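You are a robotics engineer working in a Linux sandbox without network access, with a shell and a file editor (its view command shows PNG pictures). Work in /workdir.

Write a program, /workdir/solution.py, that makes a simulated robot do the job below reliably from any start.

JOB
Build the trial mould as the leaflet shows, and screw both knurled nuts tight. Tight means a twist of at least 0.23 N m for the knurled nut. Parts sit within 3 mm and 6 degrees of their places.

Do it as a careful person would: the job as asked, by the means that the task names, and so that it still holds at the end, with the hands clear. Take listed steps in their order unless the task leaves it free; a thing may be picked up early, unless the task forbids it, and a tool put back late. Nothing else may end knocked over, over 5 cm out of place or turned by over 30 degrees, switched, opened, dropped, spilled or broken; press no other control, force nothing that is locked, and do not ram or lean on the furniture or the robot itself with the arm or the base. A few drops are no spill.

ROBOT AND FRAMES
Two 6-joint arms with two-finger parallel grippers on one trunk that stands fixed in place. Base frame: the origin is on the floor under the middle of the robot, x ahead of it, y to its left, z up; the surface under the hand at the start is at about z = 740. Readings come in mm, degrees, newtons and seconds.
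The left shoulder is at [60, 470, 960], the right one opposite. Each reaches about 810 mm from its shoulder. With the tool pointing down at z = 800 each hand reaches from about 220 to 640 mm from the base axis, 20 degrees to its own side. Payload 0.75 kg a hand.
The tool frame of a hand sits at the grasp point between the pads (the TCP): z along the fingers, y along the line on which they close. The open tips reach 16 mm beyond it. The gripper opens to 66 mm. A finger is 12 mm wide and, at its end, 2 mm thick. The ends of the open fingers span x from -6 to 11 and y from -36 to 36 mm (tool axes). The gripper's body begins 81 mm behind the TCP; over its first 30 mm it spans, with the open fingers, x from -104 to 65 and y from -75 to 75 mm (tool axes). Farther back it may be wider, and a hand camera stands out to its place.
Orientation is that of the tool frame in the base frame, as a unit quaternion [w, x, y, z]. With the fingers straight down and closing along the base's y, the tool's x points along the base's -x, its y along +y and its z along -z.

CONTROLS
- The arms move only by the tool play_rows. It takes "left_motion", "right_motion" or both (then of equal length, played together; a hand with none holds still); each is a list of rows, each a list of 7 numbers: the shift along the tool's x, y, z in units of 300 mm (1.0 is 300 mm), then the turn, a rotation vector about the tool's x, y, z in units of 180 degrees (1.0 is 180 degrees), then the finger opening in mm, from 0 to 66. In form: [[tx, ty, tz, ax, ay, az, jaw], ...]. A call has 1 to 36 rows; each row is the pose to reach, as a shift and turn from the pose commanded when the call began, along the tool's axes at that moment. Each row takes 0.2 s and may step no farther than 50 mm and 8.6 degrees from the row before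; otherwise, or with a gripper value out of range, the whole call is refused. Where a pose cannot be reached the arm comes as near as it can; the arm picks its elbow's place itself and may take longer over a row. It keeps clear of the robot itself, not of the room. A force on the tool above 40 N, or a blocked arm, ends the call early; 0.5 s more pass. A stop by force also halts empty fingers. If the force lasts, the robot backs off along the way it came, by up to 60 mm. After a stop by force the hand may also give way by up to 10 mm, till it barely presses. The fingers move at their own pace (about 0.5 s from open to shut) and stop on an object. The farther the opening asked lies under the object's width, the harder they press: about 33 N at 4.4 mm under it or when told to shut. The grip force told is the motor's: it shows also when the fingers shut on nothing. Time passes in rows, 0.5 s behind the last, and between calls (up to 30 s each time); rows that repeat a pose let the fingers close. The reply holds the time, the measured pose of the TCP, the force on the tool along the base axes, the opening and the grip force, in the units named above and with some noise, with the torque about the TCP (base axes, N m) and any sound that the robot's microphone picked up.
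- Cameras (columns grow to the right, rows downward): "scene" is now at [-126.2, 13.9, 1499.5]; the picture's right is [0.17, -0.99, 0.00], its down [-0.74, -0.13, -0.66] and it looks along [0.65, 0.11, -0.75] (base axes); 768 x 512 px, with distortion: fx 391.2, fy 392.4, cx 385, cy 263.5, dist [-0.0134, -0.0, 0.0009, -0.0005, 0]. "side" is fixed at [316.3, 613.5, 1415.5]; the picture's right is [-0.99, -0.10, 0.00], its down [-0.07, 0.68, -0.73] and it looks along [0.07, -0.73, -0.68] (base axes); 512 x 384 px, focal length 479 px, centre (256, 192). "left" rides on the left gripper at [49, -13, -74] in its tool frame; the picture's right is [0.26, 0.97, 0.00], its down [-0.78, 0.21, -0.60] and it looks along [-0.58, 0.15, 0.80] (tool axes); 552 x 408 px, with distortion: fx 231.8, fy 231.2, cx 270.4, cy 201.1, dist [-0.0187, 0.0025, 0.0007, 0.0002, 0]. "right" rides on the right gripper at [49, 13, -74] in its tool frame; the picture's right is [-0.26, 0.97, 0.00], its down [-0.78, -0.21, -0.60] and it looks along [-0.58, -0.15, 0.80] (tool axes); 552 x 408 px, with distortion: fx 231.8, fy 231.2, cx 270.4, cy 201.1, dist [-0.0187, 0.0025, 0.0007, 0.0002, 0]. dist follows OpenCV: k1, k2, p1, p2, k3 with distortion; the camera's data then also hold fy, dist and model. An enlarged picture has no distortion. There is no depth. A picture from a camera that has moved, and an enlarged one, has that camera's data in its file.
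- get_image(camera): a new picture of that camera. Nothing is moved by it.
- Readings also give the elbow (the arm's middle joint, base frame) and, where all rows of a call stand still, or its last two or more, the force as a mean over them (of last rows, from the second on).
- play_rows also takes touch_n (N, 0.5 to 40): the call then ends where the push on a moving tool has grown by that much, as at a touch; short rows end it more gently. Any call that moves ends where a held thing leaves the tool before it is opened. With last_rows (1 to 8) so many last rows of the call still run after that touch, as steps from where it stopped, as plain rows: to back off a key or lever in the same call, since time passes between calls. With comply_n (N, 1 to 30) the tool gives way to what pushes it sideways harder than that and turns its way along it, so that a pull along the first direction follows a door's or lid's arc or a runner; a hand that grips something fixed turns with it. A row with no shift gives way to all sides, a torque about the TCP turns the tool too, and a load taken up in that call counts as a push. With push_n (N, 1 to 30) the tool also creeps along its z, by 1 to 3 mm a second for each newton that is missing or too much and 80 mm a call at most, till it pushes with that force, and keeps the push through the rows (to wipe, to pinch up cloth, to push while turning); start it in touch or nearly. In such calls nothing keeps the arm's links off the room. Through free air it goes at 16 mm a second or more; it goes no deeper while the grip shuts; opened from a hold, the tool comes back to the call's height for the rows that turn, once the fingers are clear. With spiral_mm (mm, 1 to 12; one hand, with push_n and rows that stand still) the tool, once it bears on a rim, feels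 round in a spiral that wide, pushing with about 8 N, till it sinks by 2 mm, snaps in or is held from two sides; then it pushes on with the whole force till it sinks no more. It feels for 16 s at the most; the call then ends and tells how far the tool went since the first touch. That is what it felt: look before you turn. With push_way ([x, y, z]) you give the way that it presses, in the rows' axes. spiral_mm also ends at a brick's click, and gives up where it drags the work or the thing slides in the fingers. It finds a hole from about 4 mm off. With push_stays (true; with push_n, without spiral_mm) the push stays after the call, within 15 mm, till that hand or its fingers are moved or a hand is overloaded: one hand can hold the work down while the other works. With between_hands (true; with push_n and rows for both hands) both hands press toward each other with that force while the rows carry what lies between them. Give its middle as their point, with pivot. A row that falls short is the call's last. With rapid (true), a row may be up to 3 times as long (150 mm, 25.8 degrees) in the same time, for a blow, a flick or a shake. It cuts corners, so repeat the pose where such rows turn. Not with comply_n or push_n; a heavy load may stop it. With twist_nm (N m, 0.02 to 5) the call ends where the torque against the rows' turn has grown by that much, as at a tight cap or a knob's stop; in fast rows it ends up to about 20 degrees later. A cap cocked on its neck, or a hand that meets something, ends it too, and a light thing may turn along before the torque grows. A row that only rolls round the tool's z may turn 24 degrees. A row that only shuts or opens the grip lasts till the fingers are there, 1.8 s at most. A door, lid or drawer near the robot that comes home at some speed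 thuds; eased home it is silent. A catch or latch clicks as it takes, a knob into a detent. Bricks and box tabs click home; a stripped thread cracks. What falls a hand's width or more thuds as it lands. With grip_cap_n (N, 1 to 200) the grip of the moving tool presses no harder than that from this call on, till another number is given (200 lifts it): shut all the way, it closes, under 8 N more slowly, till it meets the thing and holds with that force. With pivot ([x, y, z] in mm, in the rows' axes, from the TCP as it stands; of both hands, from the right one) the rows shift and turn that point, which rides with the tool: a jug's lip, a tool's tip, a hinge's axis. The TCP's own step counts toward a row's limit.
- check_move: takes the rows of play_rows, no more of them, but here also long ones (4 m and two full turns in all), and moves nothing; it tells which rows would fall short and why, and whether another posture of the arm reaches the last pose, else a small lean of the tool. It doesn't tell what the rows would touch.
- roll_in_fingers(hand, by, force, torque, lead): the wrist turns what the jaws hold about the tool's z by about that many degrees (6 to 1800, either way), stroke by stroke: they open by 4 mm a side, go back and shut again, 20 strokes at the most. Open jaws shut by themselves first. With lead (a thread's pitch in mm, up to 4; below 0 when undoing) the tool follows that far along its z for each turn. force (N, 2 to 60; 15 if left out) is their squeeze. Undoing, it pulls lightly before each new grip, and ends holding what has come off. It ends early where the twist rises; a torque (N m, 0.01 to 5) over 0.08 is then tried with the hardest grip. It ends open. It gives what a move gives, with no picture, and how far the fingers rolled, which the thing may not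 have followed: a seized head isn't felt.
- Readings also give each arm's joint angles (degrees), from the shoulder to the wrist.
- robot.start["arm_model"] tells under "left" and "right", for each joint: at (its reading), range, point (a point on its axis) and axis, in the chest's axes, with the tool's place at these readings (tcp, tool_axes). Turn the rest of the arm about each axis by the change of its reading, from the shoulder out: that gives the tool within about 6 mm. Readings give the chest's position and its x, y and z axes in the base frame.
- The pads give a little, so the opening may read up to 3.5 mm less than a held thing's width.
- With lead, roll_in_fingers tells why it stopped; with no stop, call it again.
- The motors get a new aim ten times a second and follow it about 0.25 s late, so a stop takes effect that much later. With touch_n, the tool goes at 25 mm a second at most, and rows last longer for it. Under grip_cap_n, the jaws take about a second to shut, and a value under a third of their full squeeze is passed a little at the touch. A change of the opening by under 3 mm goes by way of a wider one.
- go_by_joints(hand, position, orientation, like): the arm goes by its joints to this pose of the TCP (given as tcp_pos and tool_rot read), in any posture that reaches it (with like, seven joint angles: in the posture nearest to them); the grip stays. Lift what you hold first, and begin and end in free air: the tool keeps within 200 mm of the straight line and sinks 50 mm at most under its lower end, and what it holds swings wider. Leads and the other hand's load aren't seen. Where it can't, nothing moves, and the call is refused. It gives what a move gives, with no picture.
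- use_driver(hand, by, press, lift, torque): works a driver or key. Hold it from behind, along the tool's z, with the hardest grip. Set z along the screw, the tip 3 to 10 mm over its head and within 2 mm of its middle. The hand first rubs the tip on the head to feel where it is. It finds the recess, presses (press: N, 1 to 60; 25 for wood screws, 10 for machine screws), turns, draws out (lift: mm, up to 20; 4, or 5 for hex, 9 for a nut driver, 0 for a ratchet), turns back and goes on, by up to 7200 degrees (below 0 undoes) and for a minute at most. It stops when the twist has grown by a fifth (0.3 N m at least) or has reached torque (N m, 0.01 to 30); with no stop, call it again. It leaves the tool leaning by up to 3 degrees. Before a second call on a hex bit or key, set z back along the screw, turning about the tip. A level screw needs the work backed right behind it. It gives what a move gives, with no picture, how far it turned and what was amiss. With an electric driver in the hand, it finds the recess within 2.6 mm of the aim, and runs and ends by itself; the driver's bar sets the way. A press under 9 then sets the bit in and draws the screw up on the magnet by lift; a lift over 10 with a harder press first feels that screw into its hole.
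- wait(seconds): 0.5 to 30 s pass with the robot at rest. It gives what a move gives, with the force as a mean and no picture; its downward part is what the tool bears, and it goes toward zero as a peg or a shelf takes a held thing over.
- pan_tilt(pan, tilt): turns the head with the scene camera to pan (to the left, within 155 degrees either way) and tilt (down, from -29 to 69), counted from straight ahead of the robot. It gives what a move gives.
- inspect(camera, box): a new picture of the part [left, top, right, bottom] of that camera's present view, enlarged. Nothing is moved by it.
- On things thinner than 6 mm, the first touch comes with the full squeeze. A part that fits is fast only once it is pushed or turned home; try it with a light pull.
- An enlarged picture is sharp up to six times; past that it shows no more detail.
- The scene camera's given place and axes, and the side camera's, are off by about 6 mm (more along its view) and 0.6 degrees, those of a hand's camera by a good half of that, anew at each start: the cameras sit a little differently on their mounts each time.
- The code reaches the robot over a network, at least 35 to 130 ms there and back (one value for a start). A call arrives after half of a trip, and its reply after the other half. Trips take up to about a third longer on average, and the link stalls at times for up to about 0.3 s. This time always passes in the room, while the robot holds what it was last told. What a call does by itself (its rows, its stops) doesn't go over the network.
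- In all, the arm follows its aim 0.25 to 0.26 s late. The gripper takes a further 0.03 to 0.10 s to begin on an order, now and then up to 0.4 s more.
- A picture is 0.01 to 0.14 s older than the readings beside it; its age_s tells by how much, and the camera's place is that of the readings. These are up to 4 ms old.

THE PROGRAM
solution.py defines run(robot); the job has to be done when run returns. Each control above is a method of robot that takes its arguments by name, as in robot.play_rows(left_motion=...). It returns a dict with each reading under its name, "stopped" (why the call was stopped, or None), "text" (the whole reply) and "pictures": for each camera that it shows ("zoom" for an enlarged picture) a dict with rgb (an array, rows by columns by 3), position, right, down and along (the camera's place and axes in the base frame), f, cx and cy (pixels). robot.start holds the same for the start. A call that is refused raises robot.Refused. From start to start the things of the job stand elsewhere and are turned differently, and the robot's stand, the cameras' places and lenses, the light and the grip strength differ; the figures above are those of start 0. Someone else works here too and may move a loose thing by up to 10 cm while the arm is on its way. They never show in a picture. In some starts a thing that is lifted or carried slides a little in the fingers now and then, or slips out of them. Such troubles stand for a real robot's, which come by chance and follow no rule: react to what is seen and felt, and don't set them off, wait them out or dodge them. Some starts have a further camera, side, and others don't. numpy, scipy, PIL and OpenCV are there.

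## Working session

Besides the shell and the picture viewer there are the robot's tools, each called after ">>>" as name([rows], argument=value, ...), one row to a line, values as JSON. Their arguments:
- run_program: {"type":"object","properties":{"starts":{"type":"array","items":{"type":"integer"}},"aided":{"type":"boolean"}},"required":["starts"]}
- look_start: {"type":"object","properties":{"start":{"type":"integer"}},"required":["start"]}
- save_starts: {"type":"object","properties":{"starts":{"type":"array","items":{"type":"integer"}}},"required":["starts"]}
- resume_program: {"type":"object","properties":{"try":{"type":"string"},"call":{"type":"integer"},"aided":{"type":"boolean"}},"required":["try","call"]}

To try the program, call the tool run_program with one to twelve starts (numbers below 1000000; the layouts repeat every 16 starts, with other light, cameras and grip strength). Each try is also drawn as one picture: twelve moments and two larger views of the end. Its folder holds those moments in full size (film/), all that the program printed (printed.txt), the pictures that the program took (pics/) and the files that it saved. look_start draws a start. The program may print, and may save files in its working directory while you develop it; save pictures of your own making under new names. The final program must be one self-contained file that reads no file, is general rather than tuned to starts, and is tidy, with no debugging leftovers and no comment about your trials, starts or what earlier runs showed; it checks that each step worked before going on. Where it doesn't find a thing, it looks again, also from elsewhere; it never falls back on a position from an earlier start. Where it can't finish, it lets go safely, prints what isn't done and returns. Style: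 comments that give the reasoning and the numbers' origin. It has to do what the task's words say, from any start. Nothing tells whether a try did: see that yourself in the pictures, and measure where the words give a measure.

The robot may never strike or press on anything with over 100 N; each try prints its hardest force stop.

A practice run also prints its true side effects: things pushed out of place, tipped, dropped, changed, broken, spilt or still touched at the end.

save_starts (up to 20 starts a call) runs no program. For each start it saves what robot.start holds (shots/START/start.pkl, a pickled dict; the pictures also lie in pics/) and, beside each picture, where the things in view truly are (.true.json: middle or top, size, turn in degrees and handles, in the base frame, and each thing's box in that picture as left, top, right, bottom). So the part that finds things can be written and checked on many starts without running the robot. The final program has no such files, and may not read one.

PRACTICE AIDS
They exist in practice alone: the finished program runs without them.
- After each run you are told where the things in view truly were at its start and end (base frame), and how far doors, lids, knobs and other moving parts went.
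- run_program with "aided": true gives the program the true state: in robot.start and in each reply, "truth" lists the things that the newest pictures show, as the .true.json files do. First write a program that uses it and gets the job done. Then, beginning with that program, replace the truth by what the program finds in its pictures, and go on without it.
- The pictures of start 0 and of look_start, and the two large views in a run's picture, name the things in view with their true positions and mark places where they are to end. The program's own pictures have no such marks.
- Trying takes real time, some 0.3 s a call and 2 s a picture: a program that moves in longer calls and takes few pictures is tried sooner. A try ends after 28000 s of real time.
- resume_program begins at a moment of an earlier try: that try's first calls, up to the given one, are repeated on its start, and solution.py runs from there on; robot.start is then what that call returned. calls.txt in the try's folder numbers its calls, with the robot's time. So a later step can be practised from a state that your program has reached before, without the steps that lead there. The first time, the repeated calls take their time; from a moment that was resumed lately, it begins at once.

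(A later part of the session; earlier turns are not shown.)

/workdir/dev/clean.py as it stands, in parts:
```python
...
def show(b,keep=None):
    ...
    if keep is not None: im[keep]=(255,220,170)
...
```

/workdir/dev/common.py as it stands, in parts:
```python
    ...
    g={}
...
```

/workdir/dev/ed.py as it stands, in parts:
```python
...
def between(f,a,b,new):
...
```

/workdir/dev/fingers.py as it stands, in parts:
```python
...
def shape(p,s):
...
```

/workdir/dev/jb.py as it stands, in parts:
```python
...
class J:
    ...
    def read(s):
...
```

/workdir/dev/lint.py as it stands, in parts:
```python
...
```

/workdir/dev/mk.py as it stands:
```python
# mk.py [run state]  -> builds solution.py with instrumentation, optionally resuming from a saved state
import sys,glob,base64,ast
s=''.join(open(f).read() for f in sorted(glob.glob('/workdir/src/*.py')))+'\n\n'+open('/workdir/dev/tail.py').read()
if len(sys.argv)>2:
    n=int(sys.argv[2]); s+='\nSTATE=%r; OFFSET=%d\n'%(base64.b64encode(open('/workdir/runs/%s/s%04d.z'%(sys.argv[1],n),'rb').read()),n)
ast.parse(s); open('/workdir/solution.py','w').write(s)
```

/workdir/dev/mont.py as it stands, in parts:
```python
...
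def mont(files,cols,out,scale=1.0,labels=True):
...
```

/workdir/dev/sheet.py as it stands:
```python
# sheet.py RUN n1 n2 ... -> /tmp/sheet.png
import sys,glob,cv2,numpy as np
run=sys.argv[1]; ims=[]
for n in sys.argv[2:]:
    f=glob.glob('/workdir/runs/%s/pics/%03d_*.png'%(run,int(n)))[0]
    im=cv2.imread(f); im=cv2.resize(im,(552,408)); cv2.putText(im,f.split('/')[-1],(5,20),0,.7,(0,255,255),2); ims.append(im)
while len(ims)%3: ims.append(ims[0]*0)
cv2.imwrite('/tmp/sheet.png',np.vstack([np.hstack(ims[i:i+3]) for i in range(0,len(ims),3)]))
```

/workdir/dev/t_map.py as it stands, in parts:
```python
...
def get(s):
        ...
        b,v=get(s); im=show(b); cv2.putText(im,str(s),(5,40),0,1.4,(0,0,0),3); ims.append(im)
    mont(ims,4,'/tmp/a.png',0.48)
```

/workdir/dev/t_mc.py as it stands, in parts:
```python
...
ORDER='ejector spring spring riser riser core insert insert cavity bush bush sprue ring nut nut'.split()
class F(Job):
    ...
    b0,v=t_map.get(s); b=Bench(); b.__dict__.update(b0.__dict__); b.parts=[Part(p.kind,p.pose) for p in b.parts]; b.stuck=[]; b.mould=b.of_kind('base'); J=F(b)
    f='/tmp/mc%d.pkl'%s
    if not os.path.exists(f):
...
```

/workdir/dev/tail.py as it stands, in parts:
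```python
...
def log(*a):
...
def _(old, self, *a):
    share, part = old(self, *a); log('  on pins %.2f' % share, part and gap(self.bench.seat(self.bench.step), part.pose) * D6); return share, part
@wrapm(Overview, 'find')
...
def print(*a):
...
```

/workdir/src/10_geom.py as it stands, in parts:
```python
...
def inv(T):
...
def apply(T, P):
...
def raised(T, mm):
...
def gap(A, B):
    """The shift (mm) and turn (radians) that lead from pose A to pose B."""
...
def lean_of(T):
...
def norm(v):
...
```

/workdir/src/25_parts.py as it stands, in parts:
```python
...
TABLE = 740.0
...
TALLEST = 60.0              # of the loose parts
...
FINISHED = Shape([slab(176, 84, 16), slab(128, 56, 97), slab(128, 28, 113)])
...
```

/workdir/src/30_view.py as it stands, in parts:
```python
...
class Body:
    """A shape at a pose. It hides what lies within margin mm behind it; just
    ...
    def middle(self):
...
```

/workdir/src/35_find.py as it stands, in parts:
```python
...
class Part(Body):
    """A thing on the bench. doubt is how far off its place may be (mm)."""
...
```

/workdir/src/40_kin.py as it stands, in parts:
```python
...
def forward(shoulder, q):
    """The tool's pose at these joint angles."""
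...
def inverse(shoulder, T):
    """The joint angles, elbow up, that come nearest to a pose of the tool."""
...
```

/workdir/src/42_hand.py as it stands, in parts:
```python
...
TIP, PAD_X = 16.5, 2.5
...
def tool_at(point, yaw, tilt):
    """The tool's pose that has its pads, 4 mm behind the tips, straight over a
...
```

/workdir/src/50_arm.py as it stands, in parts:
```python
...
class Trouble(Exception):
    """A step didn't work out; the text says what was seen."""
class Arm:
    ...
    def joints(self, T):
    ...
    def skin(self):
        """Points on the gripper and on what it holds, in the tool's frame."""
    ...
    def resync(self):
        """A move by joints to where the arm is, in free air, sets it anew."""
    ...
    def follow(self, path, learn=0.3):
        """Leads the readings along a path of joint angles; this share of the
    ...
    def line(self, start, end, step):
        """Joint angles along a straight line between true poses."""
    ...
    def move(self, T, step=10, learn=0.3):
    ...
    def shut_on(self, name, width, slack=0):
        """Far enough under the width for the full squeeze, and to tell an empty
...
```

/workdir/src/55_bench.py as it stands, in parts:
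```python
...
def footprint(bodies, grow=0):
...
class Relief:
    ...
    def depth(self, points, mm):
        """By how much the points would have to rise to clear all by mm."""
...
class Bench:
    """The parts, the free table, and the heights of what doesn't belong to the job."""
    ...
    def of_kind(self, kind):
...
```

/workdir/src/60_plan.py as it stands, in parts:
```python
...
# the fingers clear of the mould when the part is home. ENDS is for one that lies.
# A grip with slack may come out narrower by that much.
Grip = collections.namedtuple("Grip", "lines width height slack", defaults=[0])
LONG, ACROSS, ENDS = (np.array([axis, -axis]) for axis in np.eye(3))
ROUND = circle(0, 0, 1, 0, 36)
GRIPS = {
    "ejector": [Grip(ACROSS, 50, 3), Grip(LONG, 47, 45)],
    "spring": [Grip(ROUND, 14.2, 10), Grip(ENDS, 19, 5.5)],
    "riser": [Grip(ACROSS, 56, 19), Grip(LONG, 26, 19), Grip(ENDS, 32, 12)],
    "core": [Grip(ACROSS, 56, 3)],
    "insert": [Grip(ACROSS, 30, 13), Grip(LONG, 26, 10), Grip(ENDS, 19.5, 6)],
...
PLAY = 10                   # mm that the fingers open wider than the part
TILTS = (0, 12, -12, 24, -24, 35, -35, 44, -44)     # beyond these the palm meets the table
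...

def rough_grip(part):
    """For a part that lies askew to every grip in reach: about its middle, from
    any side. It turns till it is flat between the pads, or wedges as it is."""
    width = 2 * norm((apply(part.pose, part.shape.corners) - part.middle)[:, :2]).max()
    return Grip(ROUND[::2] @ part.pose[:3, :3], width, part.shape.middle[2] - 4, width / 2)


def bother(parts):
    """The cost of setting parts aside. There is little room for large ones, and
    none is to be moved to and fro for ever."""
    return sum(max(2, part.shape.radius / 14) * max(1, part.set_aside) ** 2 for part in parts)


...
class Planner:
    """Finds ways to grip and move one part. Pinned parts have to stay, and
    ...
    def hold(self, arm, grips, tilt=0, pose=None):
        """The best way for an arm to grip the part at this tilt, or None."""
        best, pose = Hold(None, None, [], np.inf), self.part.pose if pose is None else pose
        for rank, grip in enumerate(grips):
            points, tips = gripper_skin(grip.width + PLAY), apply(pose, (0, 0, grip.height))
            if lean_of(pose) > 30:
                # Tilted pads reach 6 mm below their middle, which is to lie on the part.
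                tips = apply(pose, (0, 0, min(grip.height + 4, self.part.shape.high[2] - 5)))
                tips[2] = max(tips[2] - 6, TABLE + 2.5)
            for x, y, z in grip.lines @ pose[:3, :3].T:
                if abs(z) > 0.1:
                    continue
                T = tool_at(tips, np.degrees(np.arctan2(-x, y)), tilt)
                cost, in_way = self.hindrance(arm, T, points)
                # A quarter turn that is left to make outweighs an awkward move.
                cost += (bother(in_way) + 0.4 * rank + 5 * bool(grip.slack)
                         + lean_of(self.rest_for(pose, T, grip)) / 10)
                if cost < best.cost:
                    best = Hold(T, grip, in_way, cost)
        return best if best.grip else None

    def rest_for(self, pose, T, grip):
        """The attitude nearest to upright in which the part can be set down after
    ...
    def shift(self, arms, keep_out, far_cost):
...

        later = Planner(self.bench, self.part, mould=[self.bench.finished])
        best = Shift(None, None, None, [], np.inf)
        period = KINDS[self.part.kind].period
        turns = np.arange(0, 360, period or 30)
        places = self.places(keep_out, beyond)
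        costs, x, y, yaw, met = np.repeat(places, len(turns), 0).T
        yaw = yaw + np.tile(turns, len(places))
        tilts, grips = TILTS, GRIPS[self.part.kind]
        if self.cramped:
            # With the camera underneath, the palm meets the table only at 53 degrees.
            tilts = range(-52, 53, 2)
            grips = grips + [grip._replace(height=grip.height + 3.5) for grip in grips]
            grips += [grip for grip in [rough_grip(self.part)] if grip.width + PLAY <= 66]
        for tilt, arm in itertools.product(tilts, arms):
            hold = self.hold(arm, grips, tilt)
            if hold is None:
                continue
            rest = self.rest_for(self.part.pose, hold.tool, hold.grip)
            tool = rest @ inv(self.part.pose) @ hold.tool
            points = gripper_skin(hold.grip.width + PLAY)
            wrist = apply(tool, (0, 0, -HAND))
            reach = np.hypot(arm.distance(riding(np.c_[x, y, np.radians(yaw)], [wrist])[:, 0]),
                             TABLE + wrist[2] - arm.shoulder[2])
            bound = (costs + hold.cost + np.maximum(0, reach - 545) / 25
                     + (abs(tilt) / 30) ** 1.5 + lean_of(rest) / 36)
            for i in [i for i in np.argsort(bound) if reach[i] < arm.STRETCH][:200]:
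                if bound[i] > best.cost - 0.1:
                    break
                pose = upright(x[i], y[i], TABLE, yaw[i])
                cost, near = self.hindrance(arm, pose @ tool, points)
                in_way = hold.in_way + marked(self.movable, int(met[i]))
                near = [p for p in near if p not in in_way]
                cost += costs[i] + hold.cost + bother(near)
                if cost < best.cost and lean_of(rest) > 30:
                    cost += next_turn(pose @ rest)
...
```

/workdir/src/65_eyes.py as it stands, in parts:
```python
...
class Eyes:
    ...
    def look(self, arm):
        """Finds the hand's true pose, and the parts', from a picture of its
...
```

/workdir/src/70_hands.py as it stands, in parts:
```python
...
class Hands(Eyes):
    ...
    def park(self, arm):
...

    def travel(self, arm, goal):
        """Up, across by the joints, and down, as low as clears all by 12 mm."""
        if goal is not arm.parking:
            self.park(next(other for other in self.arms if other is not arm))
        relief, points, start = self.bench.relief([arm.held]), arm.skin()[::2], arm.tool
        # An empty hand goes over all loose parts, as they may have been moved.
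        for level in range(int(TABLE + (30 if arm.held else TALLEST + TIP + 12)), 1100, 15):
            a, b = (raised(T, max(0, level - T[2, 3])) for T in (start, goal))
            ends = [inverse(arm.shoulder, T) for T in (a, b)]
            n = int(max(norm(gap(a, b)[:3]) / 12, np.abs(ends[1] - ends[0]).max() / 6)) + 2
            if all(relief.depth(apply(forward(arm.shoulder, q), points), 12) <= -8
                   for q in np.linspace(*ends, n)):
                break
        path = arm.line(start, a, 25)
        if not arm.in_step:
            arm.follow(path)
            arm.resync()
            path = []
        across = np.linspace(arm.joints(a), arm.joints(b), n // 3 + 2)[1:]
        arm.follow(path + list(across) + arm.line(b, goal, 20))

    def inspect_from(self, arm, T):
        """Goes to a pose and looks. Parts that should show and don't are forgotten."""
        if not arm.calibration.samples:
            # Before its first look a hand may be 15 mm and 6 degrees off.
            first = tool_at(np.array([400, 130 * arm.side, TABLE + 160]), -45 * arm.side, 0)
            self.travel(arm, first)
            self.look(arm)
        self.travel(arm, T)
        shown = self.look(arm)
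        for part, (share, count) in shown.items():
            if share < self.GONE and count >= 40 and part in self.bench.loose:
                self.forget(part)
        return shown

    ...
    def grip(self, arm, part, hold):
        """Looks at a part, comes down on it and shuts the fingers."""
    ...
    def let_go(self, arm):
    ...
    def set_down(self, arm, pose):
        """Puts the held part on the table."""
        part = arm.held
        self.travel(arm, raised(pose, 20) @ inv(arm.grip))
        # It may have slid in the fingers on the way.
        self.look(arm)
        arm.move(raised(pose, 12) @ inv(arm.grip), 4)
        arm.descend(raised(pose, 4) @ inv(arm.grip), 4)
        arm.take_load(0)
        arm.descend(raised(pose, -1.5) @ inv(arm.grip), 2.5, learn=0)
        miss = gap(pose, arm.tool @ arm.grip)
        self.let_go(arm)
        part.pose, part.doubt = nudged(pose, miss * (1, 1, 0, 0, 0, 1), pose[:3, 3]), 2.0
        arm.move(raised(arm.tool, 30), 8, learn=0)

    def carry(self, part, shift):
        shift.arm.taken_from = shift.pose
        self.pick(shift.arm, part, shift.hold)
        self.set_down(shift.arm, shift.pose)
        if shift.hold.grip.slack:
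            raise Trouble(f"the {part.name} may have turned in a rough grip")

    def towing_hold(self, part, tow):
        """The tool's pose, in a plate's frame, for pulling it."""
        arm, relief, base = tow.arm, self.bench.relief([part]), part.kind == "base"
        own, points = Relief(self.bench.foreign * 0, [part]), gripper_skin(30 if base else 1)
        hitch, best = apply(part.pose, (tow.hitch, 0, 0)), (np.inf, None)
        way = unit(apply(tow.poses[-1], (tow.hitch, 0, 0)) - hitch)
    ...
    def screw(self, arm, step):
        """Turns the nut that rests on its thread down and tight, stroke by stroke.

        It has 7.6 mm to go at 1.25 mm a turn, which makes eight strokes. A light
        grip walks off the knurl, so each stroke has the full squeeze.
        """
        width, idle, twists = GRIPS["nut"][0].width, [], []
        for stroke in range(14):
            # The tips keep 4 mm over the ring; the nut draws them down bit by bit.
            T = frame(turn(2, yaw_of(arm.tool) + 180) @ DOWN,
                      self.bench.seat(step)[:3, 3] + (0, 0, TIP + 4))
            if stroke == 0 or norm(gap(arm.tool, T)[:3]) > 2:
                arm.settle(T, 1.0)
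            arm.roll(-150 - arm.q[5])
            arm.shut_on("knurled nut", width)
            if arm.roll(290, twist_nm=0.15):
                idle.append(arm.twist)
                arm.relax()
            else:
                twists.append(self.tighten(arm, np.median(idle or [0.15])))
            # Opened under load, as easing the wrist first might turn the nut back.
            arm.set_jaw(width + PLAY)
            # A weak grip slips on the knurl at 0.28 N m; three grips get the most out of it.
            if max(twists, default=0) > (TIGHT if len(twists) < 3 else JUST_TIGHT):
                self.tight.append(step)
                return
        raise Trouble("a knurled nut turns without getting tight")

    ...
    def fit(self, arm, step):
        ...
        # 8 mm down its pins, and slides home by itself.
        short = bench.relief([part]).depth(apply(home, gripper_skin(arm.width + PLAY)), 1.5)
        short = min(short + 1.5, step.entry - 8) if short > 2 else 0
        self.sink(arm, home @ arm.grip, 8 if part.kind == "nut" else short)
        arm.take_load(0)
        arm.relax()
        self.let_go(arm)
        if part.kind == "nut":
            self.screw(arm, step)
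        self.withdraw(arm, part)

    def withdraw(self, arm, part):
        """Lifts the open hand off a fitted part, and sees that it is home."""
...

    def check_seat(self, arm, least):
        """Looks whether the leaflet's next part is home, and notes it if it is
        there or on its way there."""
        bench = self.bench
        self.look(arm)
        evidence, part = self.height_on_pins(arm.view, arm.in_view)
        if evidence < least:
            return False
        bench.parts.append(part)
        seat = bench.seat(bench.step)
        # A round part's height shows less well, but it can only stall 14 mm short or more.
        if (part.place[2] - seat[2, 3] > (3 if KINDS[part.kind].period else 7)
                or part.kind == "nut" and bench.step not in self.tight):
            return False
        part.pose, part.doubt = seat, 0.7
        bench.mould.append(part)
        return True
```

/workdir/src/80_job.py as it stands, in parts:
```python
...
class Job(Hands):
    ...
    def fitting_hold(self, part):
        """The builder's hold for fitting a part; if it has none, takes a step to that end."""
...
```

```bash
cd /workdir && cat > /tmp/e2.py <<'E'
import sys; sys.path.insert(0,'dev'); from ed import *
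sub(H,'''            raise Trouble(f"the {part.name} may have turned in a rough grip")
''','''            # It may have turned in the fingers, so it is to be found anew.
            self.bench.parts.remove(part)
''')
E
python /tmp/e2.py; cat > /tmp/t3.py <<'E'
import sys; sys.argv=['x']; exec(open('/workdir/dev/t_mc.py').read())
ims=[]
for s,n in ((0,0),(0,14),(7,19),(0,20),(6,14),(7,2)):
    b0,v=t_map.get(s); b=Bench(); b.__dict__.update(b0.__dict__); J=F(b)
    L,k,pose,bi,_=pickle.load(open('/tmp/mc%d.pkl'%s,'rb'))[n]
    p=Part(k,pose); b.parts=[Part(*l) for l in L]+[p]; b.stuck=[]; base=b.of_kind('base')[0]
    b.finished=Body(FINISHED,base.pose); b.mould=[base]
    if ORDER.index(k)>5: m=Part('base',base.pose); m.shape=FINISHED; b.parts.append(m); b.mould.append(m)
    J.builder=J.arms[bi]
    if (s,n) in ((0,14),(7,19)):
      for it in range(3):
        J.fitting_hold(p); print(s,n,J.log[-1],p.place,p.pose[:3,2])
        P=Planner(b,p)
        for arm in J.arms: print('   ',arm.hand,[(t,round(h.cost,1),round(lean_of(P.rest_for(p.pose,h.tool,h.grip)))) for t in TILTS for h in [P.hold(arm,GRIPS[k],t)] if h])
    im=t_map.show(b,footprint([p],25)&~footprint([p],20)); ims.append(im)
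mont(ims,3,'/tmp/a.png',0.6)
E
python /tmp/t3.py
```

```text
0 14 Rnu(12>0,1) [ 493.86 -294.88  751.9 ] [0.53 0.85 0.  ]
    L []
    R [(0, np.float64(9.5), 90), (-12, np.float64(10.5), 90)]
0 14 Rbu(0>90,29) [ 506.12 -311.64  751.9 ] [-0.47  0.89  0.  ]
    L []
    R [(0, np.float64(9.2), 90), (12, np.float64(10.9), 90), (-12, np.float64(10.0), 90), (24, np.float64(13.7), 90)]
0 14 Rbu(0>90,29) [ 521.39 -303.43  751.9 ] [-0.87 -0.5   0.  ]
    L []
    R [(0, np.float64(9.0), 90), (-12, np.float64(9.3), 90)]
7 19 Rnu(12>90,13) [355.85  -7.19 753.9 ] [0.5  0.87 0.  ]
    L [(0, np.float64(9.6), 90), (12, np.float64(9.5), 90), (-12, np.float64(9.4), 90), (-24, np.float64(9.9), 90), (-35, np.float64(10.5), 90), (-44, np.float64(2.1), 0)]
    R [(0, np.float64(9.7), 90), (12, np.float64(10.3), 90), (-12, np.float64(9.3), 90), (24, np.float64(11.2), 90), (-24, np.float64(9.7), 90), (-35, np.float64(11.8), 90)]
7 19 Lnu(0>90,12) [345.85   2.81 753.9 ] [0.5  0.87 0.  ]
    L [(0, np.float64(9.1), 90), (12, np.float64(9.5), 90), (-12, np.float64(9.4), 90), (24, np.float64(11.1), 90), (-24, np.float64(9.9), 90), (-35, np.float64(10.5), 90), (-44, np.float64(2.1), 0)]
    R [(0, np.float64(9.9), 90), (12, np.float64(10.6), 90), (-12, np.float64(9.3), 90), (24, np.float64(11.2), 90), (-24, np.float64(9.7), 90), (-35, np.float64(12.0), 90)]
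7 19 Lnu(0>90,11) [345.85   2.81 753.9 ] [0.5  0.87 0.  ]
    L [(0, np.float64(9.1), 90), (12, np.float64(9.5), 90), (-12, np.float64(9.4), 90), (24, np.float64(11.1), 90), (-24, np.float64(9.9), 90), (-35, np.float64(10.5), 90), (-44, np.float64(2.1), 0)]
    R [(0, np.float64(9.9), 90), (12, np.float64(10.6), 90), (-12, np.float64(9.3), 90), (24, np.float64(11.2), 90), (-24, np.float64(9.7), 90), (-35, np.float64(12.0), 90)]
```

View /tmp/a.png

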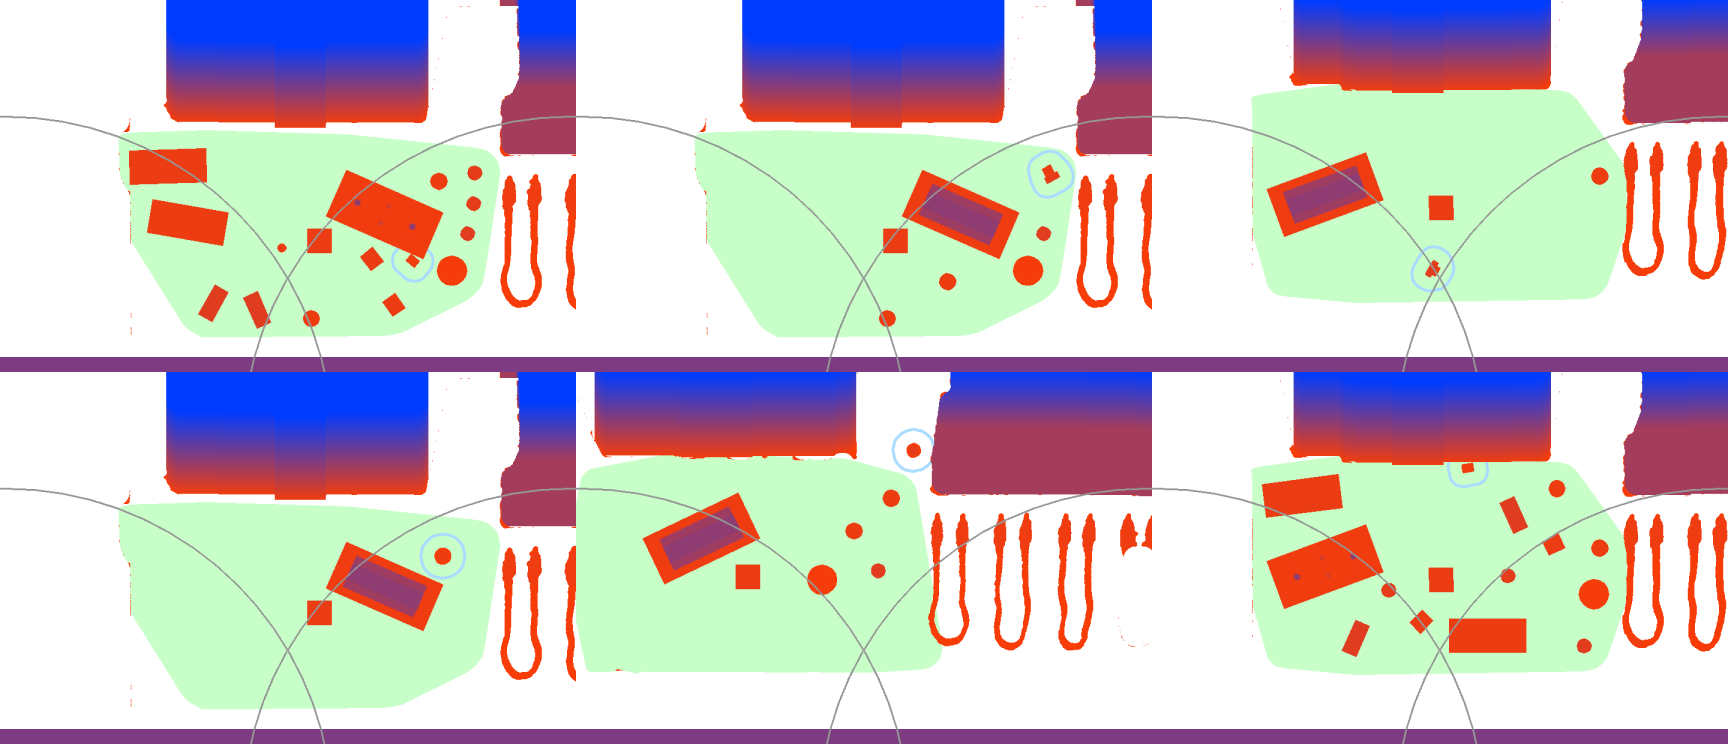

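```bash
cd /workdir && cat > /tmp/e3.py <<'E'
import sys; sys.path.insert(0,'dev'); from ed import *
sub(P,'''        tilts, grips = TILTS, GRIPS[self.part.kind]
        if self.cramped:
            # With the camera underneath, the palm meets the table only at 53 degrees.
''','''        # With the camera underneath, the palm meets the table only at 53 degrees.
        tilts, grips = TILTS + (50, -50) * int(self.part.fallen), GRIPS[self.part.kind]
        if self.cramped:
''')
sub(P,'''            for i in [i for i in np.argsort(bound) if reach[i] < arm.STRETCH][:200]:
''','''            order = np.argsort(bound)
            order = order[reach[order] < arm.STRETCH]
            # The most promising places may all lie in one awkward corner.
            for i in np.r_[order[:120], order[120::(len(order) // 200) | 1]]:
''')
E
python /tmp/e3.py; export OMP_NUM_THREADS=1 OPENBLAS_NUM_THREADS=1; (ONLY="0.14 0.20 7.19" timeout 500 python dev/t_mc.py 0 7 | cut -c1-170 ) &
cat > /tmp/t3.py <<'E'
import sys; sys.argv=['x']; exec(open('/workdir/dev/t_mc.py').read())
for s,n in ((0,0),(7,3)):
    b0,v=t_map.get(s); b=Bench(); b.__dict__.update(b0.__dict__); J=F(b)
    L,k,pose,bi,_=pickle.load(open('/tmp/mc%d.pkl'%s,'rb'))[n]
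    p=Part(k,pose); b.parts=[Part(*l) for l in L]+[p]; b.stuck=[]; base=b.of_kind('base')[0]
    b.finished=Body(FINISHED,base.pose); b.mould=[base]
    J.builder=J.arms[bi]; print(p.middle,p.pose[:3,2],apply(inv(base.pose),p.middle))
    P=Planner(b,p,cramped=True)
    for arm in J.arms: print('   ',arm.hand,[(t,round(float(h.cost),1),[q.kind for q in h.in_way]) for t in range(-52,53,4) for h in [P.hold(arm,[rough_grip(p)],t)] if h])
E
python /tmp/t3.py; wait
```

```text
[ 364.49 -208.29  747.1 ] [-0.65 -0.76  0.  ] [-73.48  52.26   7.1 ]
    L []
    R []
[617.26   9.17 747.1 ] [ 0.99 -0.16  0.  ] [-219.38  -71.53    7.1 ]
    L []
    R []
0.14 ok bush 90 [ 494. -295.] d 467 4s Rnu(12>0,1) Rbu(0>90,12) Lbu(44>0,4)
0.20 ok nut 180 [ 493. -259.] d 481 52s Rnu(12>180,30) Rnu(50>90,15) Rnu(44>0,4)
7.19 ok nut 90 [ 580. -224.] d 575 1s Rnu(12>90,13) Lnu(44>0,4)
```

```bash
cd /workdir && cat > /tmp/e4.py <<'E'
import sys; sys.path.insert(0,'dev'); from ed import *
between(H,'    def travel(self','    def inspect_from','''    def travel(self, arm, goal):
        """Across by the joints, 12 mm past and 20 mm over what is in the way. A part
        is carried no higher than that, so that it doesn't get far if it slips."""
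        if goal is not arm.parking:
            self.park(next(other for other in self.arms if other is not arm))
        relief, points, start = self.bench.relief([arm.held]), arm.skin()[::2], arm.tool
        heights = np.array([start[2, 3], goal[2, 3]])
        # An empty hand goes over all loose parts, as they may have been moved.
        levels = heights.min() if arm.held else np.maximum(heights, TABLE + TALLEST + TIP + 12)
        a, b = map(raised, (start, goal), levels - heights)
        ends = [inverse(arm.shoulder, T) for T in (a, b)]
        n = int(max(norm(gap(a, b)[:3]) / 12, np.abs(ends[1] - ends[0]).max() / 6)) + 2
        way = [forward(arm.shoulder, q) for q in np.linspace(*ends, n)]
        rises = np.array([max(0, relief.depth(apply(T, points), 12) + 8) for T in way])
        rises[[0, -1]] = np.maximum(rises[[0, -1]], heights - levels)
        # The arm cuts corners, so each rise has a ramp that ends three steps early.
        apart = np.abs(np.arange(n) - np.arange(n)[:, None])
        way = list(map(raised, way, (rises - 18 * np.maximum(apart - 3, 0)).max(1)))
        path = arm.line(start, way[0], 20)
        if not arm.in_step:
            arm.follow(path)
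            arm.resync()
            path = []
        across = [arm.joints(T) for T in way[:0:-2 if arm.held else -3]][::-1]
        arm.follow(path + across + arm.line(way[-1], goal, 20))

''')
sub(P,'''# A grip with slack may come out narrower by that much.
Grip = collections.namedtuple("Grip", "lines width height slack", defaults=[0])''','''# A rough grip may come out narrower by its slack, and may be set so many mm aside.
Grip = collections.namedtuple("Grip", "lines width height slack aside", defaults=[0, 0])''')
between(P,'def rough_grip','def bother','''def rough_grips(part):
    """For a part that lies askew to every grip in reach: about its middle, from
    any side. It turns till it is flat between the pads, or wedges as it is."""
    width = 2 * norm((apply(part.pose, part.shape.corners) - part.middle)[:, :2]).max()
    return [Grip(ROUND @ part.pose[:3, :3], width, part.shape.middle[2] - 4, width / 2, aside)
            for aside in (0, 4, -4) if width + PLAY <= 66]


''')
sub(P,'''            grips += [grip for grip in [rough_grip(self.part)] if grip.width + PLAY <= 66]
''','''            grips += rough_grips(self.part)
''')
sub(P,'''                T = tool_at(tips, np.degrees(np.arctan2(-x, y)), tilt)
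''','''                T = tool_at(tips + grip.aside * np.array([y, -x, 0]),
                            np.degrees(np.arctan2(-x, y)), tilt)
''')
E
python /tmp/e4.py; export OMP_NUM_THREADS=1 OPENBLAS_NUM_THREADS=1; ONLY="0.0 0.16" timeout 500 python dev/t_mc.py 0 | cut -c1-170; ls runs/036_start115/pics | grep png | awk -F_ '$1>700' | tr '\n' ' '; grep -n "def raised" -A3 src/*.py
```

```text
0.0 ok spring 90 [ 371. -201.] d 410 15s Rsp(14>90,19*) Lsp(44>0,4)
0.16 ok sprue 66 [ 499. -329.] d 460 15s Rsp(6>66,16*) Rsp(35>0,3)
705_zoom.png 706_zoom.png 709_left.png 717_left.png 725_right.png 733_right.png 736_right.png 739_right.png 745_right.png 748_right.png 756_right.png 760_right.png 769_zoom.png 770_zoom.png 772_right.png 778_zoom.png 779_zoom.png 781_right.png 789_zoom.png 790_zoom.png 792_right.png 794_zoom.png 795_zoom.png 797_right.png 798_right.png 800_right.png 880_right.png 884_right.png 894_right.png 897_right.png 984_right.png src/10_geom.py:45:def raised(T, mm):
src/10_geom.py-46-    return shifted(T, (0, 0, mm))
src/10_geom.py-47-
src/10_geom.py-48-
```

```bash
cd /workdir && python dev/sheet.py 036_start115 756 760 770 772 779 781 790 792 795 797 798 800
```

```text
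(no output)
```

View /tmp/sheet.png

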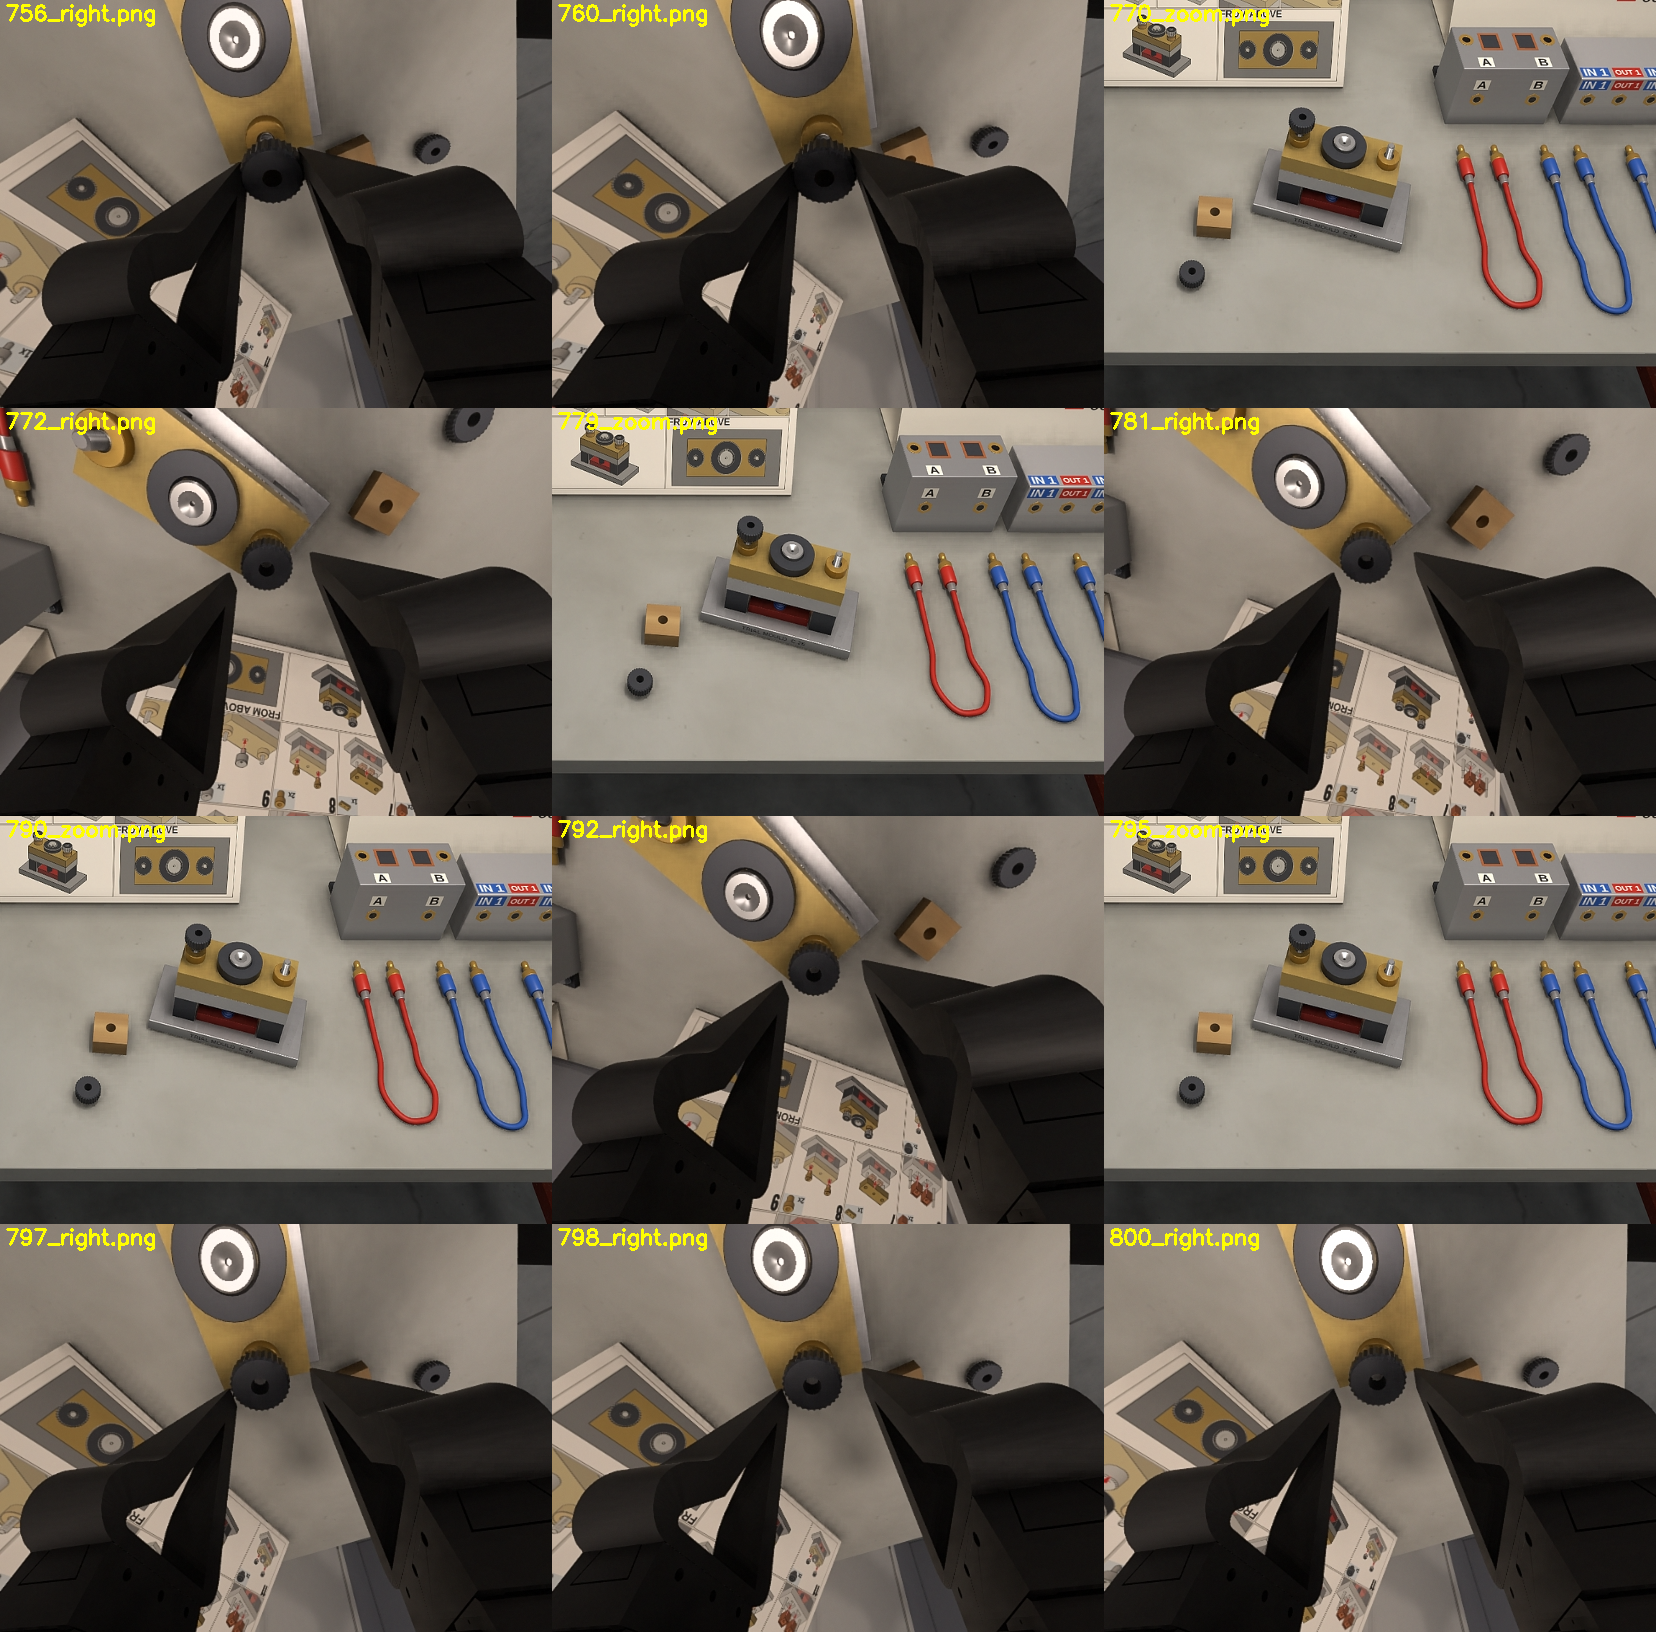

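```bash
cd /workdir && for r in runs/035_start1[357] runs/035_start26 runs/026_start{5,8,9,10}; do awk '/FIT.*nut/{f=1;printf "\n"} /PICK/{f=0} f&&/jaw 15.6/{printf "%s/%d ", $5, $6}' $r/log.txt; done; echo; for r in runs/035_start1[357] runs/035_start26 runs/026_start{5,8,9,10}; do grep -h "jaw" $r/log.txt | awk '$6>8{printf "%.1f %.1f\n",$3+12,$5-$3-12}'; done | sort -n | awk '{k=$1; if(!(k in mn)||$2<mn[k])mn[k]=$2; if(!(k in mx)||$2>mx[k])mx[k]=$2; n[k]++} END{for(k in n)print k,mn[k],mx[k],n[k]}' | sort -n
```

```text
24.6/26 24.6/27 25.2/30 24.8/29 27.0/31 26.4/31 27.0/30 26.8/31 
25.1/29 25.1/28 24.9/28 25.7/30 26.2/31 26.6/31 27.1/31 26.3/30 
24.6/28 24.6/29 24.8/31 25.0/29 25.1/28 25.7/33 26.1/33 26.6/32 
24.3/29 24.6/30 23.8/27 24.9/29 24.8/30 25.2/31 26.6/32 26.3/33 
24.9/27 25.0/27 25.4/27 24.8/27 26.9/28 26.7/29 26.8/29 26.8/27 
24.5/25 24.5/26 24.6/26 25.1/28 25.0/27 27.4/28 26.4/28 26.7/28 
24.6/29 24.5/29 25.2/31 25.1/30 25.0/29 26.9/33 26.9/32 26.4/32 
24.6/29 25.1/32 24.6/31 25.2/31 26.2/32 26.8/32 26.3/32 26.7/33 
23.6/32 24.3/28 24.1/29 24.9/33 25.2/30 25.1/30 26.3/32 26.4/32 
24.9/28 24.8/29 25.1/30 25.4/31 26.6/32 26.0/32 26.9/32 26.4/32 
23.7/32 24.3/28 24.1/29 24.6/29 24.3/28 25.4/32 25.3/33 26.5/33 
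24.6/30 24.1/27 24.8/28 24.8/28 24.6/31 25.5/31 26.2/33 26.7/32 
24.3/27 23.8/27 24.7/26 24.3/26 25.2/28 25.2/30 25.2/28 26.3/30 
24.8/29 24.4/26 25.0/30 24.7/27 25.8/31 26.7/30 26.2/31 26.9/30 
24.7/25 24.6/25 25.2/29 24.8/28 26.4/28 25.6/29 26.3/29 26.6/28 
24.5/24 24.9/25 24.6/25 25.6/28 24.8/27 26.9/28 26.5/29 26.7/29 
9.8 -0.6 0.3 21
14.2 -1.0 -0.2 22
24.0 -1.7 -0.9 40
26.0 -0.5 -0.3 4
27.6 -4.0 -0.2 151
30.0 -0.6 0.0 23
47.0 -1.0 -1.0 1
50.0 -2.2 -0.1 29
56.0 -0.5 0.2 58
```

```bash
cd /workdir && cat > /tmp/e5.py <<'E'
import sys; sys.path.insert(0,'dev'); from ed import *
sub(H,'''            arm.shut_on("knurled nut", width)
''','''            # At first it sits far up the fingers, which stand 2 mm wider there.
            arm.shut_on("knurled nut", width, 2)
''')
between(H,'''        self.let_go(arm)
        if part.kind == "nut":''','''    def check_seat''','''        self.let_go(arm)
        self.leave_seated(arm, part)

    def leave_seated(self, arm, part):
        """Screws a nut down, lifts the open hand off, and sees that the part is home.
        Till then its place counts as unknown, so any trouble leads to a new look."""
        self.bench.parts.remove(part)
        self.bench.stuck.clear()
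        self.bench.mould[0].doubt = 1.0
        if part.kind == "nut":
            self.screw(arm, self.bench.step)
        arm.move(raised(arm.tool, 35), 8, learn=0)
        if not self.check_seat(arm, 0):
            raise Trouble(f"the {part.name} isn't seen on its seat")

''')
sub(J,'''            self.screw(arm, step)
            self.withdraw(arm, part)
''','''            self.leave_seated(arm, part)
''')
sub(T,'''log('  on pins %.2f' % share''','''log('  on pins %.0f' % share''')
E
python /tmp/e5.py; python dev/lint.py; python dev/mk.py
```

```text
unused ['_', '__len__', 'run']
[] 2358
```

>>> run_program(starts=[111,112,116,117], aided=true)

```text
start 111: the program ran to its end; ended at 947 s after 376 calls; force stops 0; side effects: none; picture: runs/037_start111/film.png
truly, at the start (base frame, mm): mould base plate middle [561.0, 146.0, 796.0], turned -89.0 degrees; ejector plate middle [374.0, 222.0, 770.0], turned 5.0 degrees; core plate middle [452.0, 356.0, 749.0], turned 3.0 degrees; cavity plate middle [580.0, 315.0, 750.0], turned -88.0 degrees; riser block middle [460.0, 209.0, 756.0], turned 169.0 degrees; return spring middle [328.0, -150.0, 750.0], turned -75.0 degrees; copper insert middle [355.0, 318.0, 750.0], turned -85.0 degrees; guide bush middle [627.0, -138.0, 753.0], turned 52.0 degrees; riser block middle [377.0, 146.0, 756.0], turned -1.0 degrees; return spring middle [500.0, -25.0, 750.0], turned 46.0 degrees; copper insert middle [561.0, -160.0, 750.0], turned -111.0 degrees; guide bush middle [370.0, -24.0, 753.0], turned -4.0 degrees; sprue bush middle [320.0, -24.0, 755.0], turned 109.0 degrees; locating ring middle [445.0, -53.0, 745.0], turned -6.0 degrees; knurled nut middle [556.0, -36.0, 748.0], turned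 119.0 degrees; knurled nut middle [544.0, -108.0, 748.0], turned 92.0 degrees
truly, at the end (base frame, mm): mould base plate middle [535.0, 265.0, 796.0], turned -84.0 degrees; ejector plate middle [534.0, 266.0, 786.0], turned -84.0 degrees; core plate middle [418.0, 332.0, 749.0], turned -89.0 degrees; cavity plate middle [379.0, 43.0, 750.0], turned 150.0 degrees; riser block middle [529.0, 315.0, 772.0], turned 96.0 degrees; return spring middle [551.0, 267.0, 778.0], turned -58.0 degrees; copper insert middle [355.0, 318.0, 750.0], turned -85.0 degrees; guide bush middle [627.0, -138.0, 753.0], turned 52.0 degrees; riser block middle [502.0, 210.0, 772.0], turned -153.0 degrees; return spring middle [518.0, 264.0, 778.0], turned 83.0 degrees; copper insert middle [561.0, -160.0, 750.0], turned -111.0 degrees; guide bush middle [370.0, -24.0, 753.0], turned -4.0 degrees; sprue bush middle [320.0, -24.0, 755.0], turned 109.0 degrees; locating ring middle [445.0, -53.0, 745.0], turned -6.0 degrees; knurled nut middle [556.0, -36.0, 748.0], turned 119.0 degrees; knurled nut middle [544.0, -108.0, 748.0], turned 92.0 degrees
Looking again: not where it was: core.
Looking again: the left arm stopped in row 14 (left hand): the held thing left the tool; the commanded pose is
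Looking again: not to be found: riser.
Looking again: not to be found: riser.
Looking again: not to be found: riser.
Looking again: not to be found: riser.
Looking again: not to be found: riser.
Not fitted: riser block, core plate, copper insert, copper insert, cavity plate, guide bush, guide bush, sprue
376 calls 102 pics cpu 271

start 112: the program ran to its end; ended at 1297 s after 697 calls; force stops 0; side effects: none; picture: runs/037_start112/film.png
truly, at the start (base frame, mm): mould base plate middle [492.0, -22.0, 796.0], turned -83.0 degrees; ejector plate middle [336.0, -62.0, 770.0], turned -94.0 degrees; core plate middle [432.0, 164.0, 749.0], turned -100.0 degrees; cavity plate middle [526.0, 196.0, 750.0], turned 91.0 degrees; riser block middle [296.0, 122.0, 756.0], turned -120.0 degrees; return spring middle [455.0, -141.0, 750.0], turned -136.0 degrees; copper insert middle [291.0, -178.0, 750.0], turned -56.0 degrees; guide bush middle [511.0, -315.0, 753.0], turned -64.0 degrees; riser block middle [285.0, 49.0, 756.0], turned 113.0 degrees; return spring middle [388.0, 7.0, 750.0], turned -142.0 degrees; copper insert middle [368.0, -142.0, 750.0], turned -51.0 degrees; guide bush middle [445.0, -219.0, 753.0], turned 61.0 degrees; sprue bush middle [513.0, -168.0, 755.0], turned -57.0 degrees; locating ring middle [348.0, -275.0, 745.0], turned -61.0 degrees; knurled nut middle [269.0, -41.0, 748.0], turned 1.0 degrees; knurled nut middle [498.0, -255.0, 748.0], turned 140.0 degrees
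truly, at the end (base frame, mm): mould base plate middle [451.0, -153.0, 796.0], turned -108.0 degrees; ejector plate middle [452.0, -153.0, 786.0], turned 72.0 degrees; core plate middle [451.0, -153.0, 797.0], turned 72.0 degrees; cavity plate middle [452.0, -154.0, 816.0], turned -108.0 degrees; riser block middle [437.0, -201.0, 772.0], turned -108.0 degrees; return spring middle [436.0, -148.0, 778.0], turned -105.0 degrees; copper insert middle [458.0, -134.0, 806.0], turned 72.0 degrees; guide bush middle [436.0, -201.0, 823.0], turned 15.0 degrees; riser block middle [467.0, -106.0, 772.0], turned 72.0 degrees; return spring middle [467.0, -158.0, 778.0], turned 159.0 degrees; copper insert middle [445.0, -173.0, 806.0], turned -108.0 degrees; guide bush middle [467.0, -106.0, 823.0], turned 71.0 degrees; sprue bush middle [452.0, -154.0, 825.0], turned 14.0 degrees; locating ring middle [452.0, -154.0, 831.0], turned 3.0 degrees; knurled nut middle [436.0, -201.0, 844.0], turned 8.0 degrees; knurled nut middle [467.0, -105.0, 844.0], turned 162.0 degrees
The mould is built, its nuts tight.
697 calls 100 pics cpu 74

start 116: the program ran to its end; ended at 1411 s after 809 calls; force stops 0; side effects: none; picture: runs/037_start116/film.png
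truly, at the start (base frame, mm): mould base plate middle [490.0, 25.0, 796.0], turned -90.0 degrees; ejector plate middle [288.0, 217.0, 770.0], turned 49.0 degrees; core plate middle [426.0, 198.0, 749.0], turned -71.0 degrees; cavity plate middle [530.0, 195.0, 750.0], turned -95.0 degrees; riser block middle [326.0, -214.0, 756.0], turned 79.0 degrees; return spring middle [305.0, -155.0, 750.0], turned 24.0 degrees; copper insert middle [321.0, -45.0, 750.0], turned 51.0 degrees; guide bush middle [383.0, 64.0, 753.0], turned 99.0 degrees; riser block middle [328.0, 116.0, 756.0], turned -101.0 degrees; return spring middle [379.0, -71.0, 750.0], turned -45.0 degrees; copper insert middle [278.0, 54.0, 750.0], turned 14.0 degrees; guide bush middle [309.0, -268.0, 753.0], turned 122.0 degrees; sprue bush middle [566.0, 17.0, 755.0], turned -16.0 degrees; locating ring middle [476.0, -229.0, 745.0], turned 77.0 degrees; knurled nut middle [537.0, -145.0, 748.0], turned -47.0 degrees; knurled nut middle [481.0, -104.0, 748.0], turned -11.0 degrees
truly, at the end (base frame, mm): mould base plate middle [437.0, -143.0, 796.0], turned -95.0 degrees; ejector plate middle [437.0, -143.0, 786.0], turned 86.0 degrees; core plate middle [437.0, -144.0, 797.0], turned -95.0 degrees; cavity plate middle [437.0, -144.0, 816.0], turned -95.0 degrees; riser block middle [442.0, -93.0, 772.0], turned 85.0 degrees; return spring middle [421.0, -142.0, 778.0], turned 57.0 degrees; copper insert middle [439.0, -122.0, 806.0], turned 85.0 degrees; guide bush middle [433.0, -193.0, 823.0], turned 122.0 degrees; riser block middle [432.0, -193.0, 772.0], turned -95.0 degrees; return spring middle [453.0, -145.0, 778.0], turned 30.0 degrees; copper insert middle [436.0, -164.0, 806.0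], turned 85.0 degrees; guide bush middle [441.0, -94.0, 823.0], turned -97.0 degrees; sprue bush middle [437.0, -144.0, 825.0], turned -57.0 degrees; locating ring middle [438.0, -143.0, 831.0], turned 51.0 degrees; knurled nut middle [433.0, -193.0, 844.0], turned -115.0 degrees; knurled nut middle [441.0, -93.0, 844.0], turned 167.0 degrees
The mould is built, its nuts tight.
809 calls 104 pics cpu 81

start 117: the program ran to its end; ended at 1326 s after 784 calls; force stops 0; side effects: none; picture: runs/037_start117/film.png
truly, at the start (base frame, mm): mould base plate middle [614.0, -75.0, 796.0], turned -94.0 degrees; ejector plate middle [400.0, 122.0, 770.0], turned -63.0 degrees; core plate middle [515.0, 108.0, 749.0], turned -114.0 degrees; cavity plate middle [643.0, 121.0, 750.0], turned -82.0 degrees; riser block middle [417.0, -58.0, 756.0], turned -94.0 degrees; return spring middle [485.0, -154.0, 750.0], turned -1.0 degrees; copper insert middle [528.0, -47.0, 750.0], turned -129.0 degrees; guide bush middle [519.0, -215.0, 753.0], turned 81.0 degrees; riser block middle [611.0, -221.0, 756.0], turned -63.0 degrees; return spring middle [470.0, -192.0, 750.0], turned -96.0 degrees; copper insert middle [635.0, -348.0, 750.0], turned -78.0 degrees; guide bush middle [378.0, -292.0, 753.0], turned -82.0 degrees; sprue bush middle [528.0, -276.0, 755.0], turned 149.0 degrees; locating ring middle [452.0, -304.0, 745.0], turned -114.0 degrees; knurled nut middle [544.0, -365.0, 748.0], turned 170.0 degrees; knurled nut middle [408.0, -180.0, 748.0], turned 104.0 degrees
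truly, at the end (base frame, mm): mould base plate middle [492.0, -233.0, 796.0], turned -125.0 degrees; ejector plate middle [492.0, -234.0, 786.0], turned -124.0 degrees; core plate middle [492.0, -234.0, 797.0], turned -125.0 degrees; cavity plate middle [492.0, -233.0, 816.0], turned -124.0 degrees; riser block middle [464.0, -275.0, 772.0], turned -125.0 degrees; return spring middle [479.0, -225.0, 778.0], turned 38.0 degrees; copper insert middle [480.0, -250.0, 806.0], turned -125.0 degrees; guide bush middle [464.0, -274.0, 823.0], turned 158.0 degrees; riser block middle [521.0, -192.0, 772.0], turned 55.0 degrees; return spring middle [506.0, -243.0, 778.0], turned -83.0 degrees; copper insert middle [504.0, -216.0, 806.0], turned 55.0 degrees; guide bush middle [521.0, -192.0, 823.0], turned -50.0 degrees; sprue bush middle [493.0, -233.0, 825.0], turned 179.0 degrees; locating ring middle [493.0, -233.0, 831.0], turned -23.0 degrees; knurled nut middle [464.0, -274.0, 844.0], turned -176.0 degrees; knurled nut middle [521.0, -192.0, 844.0], turned 114.0 degrees
Looking again: not where it was: riser.
The mould is built, its nuts tight.
784 calls 110 pics cpu 84
```

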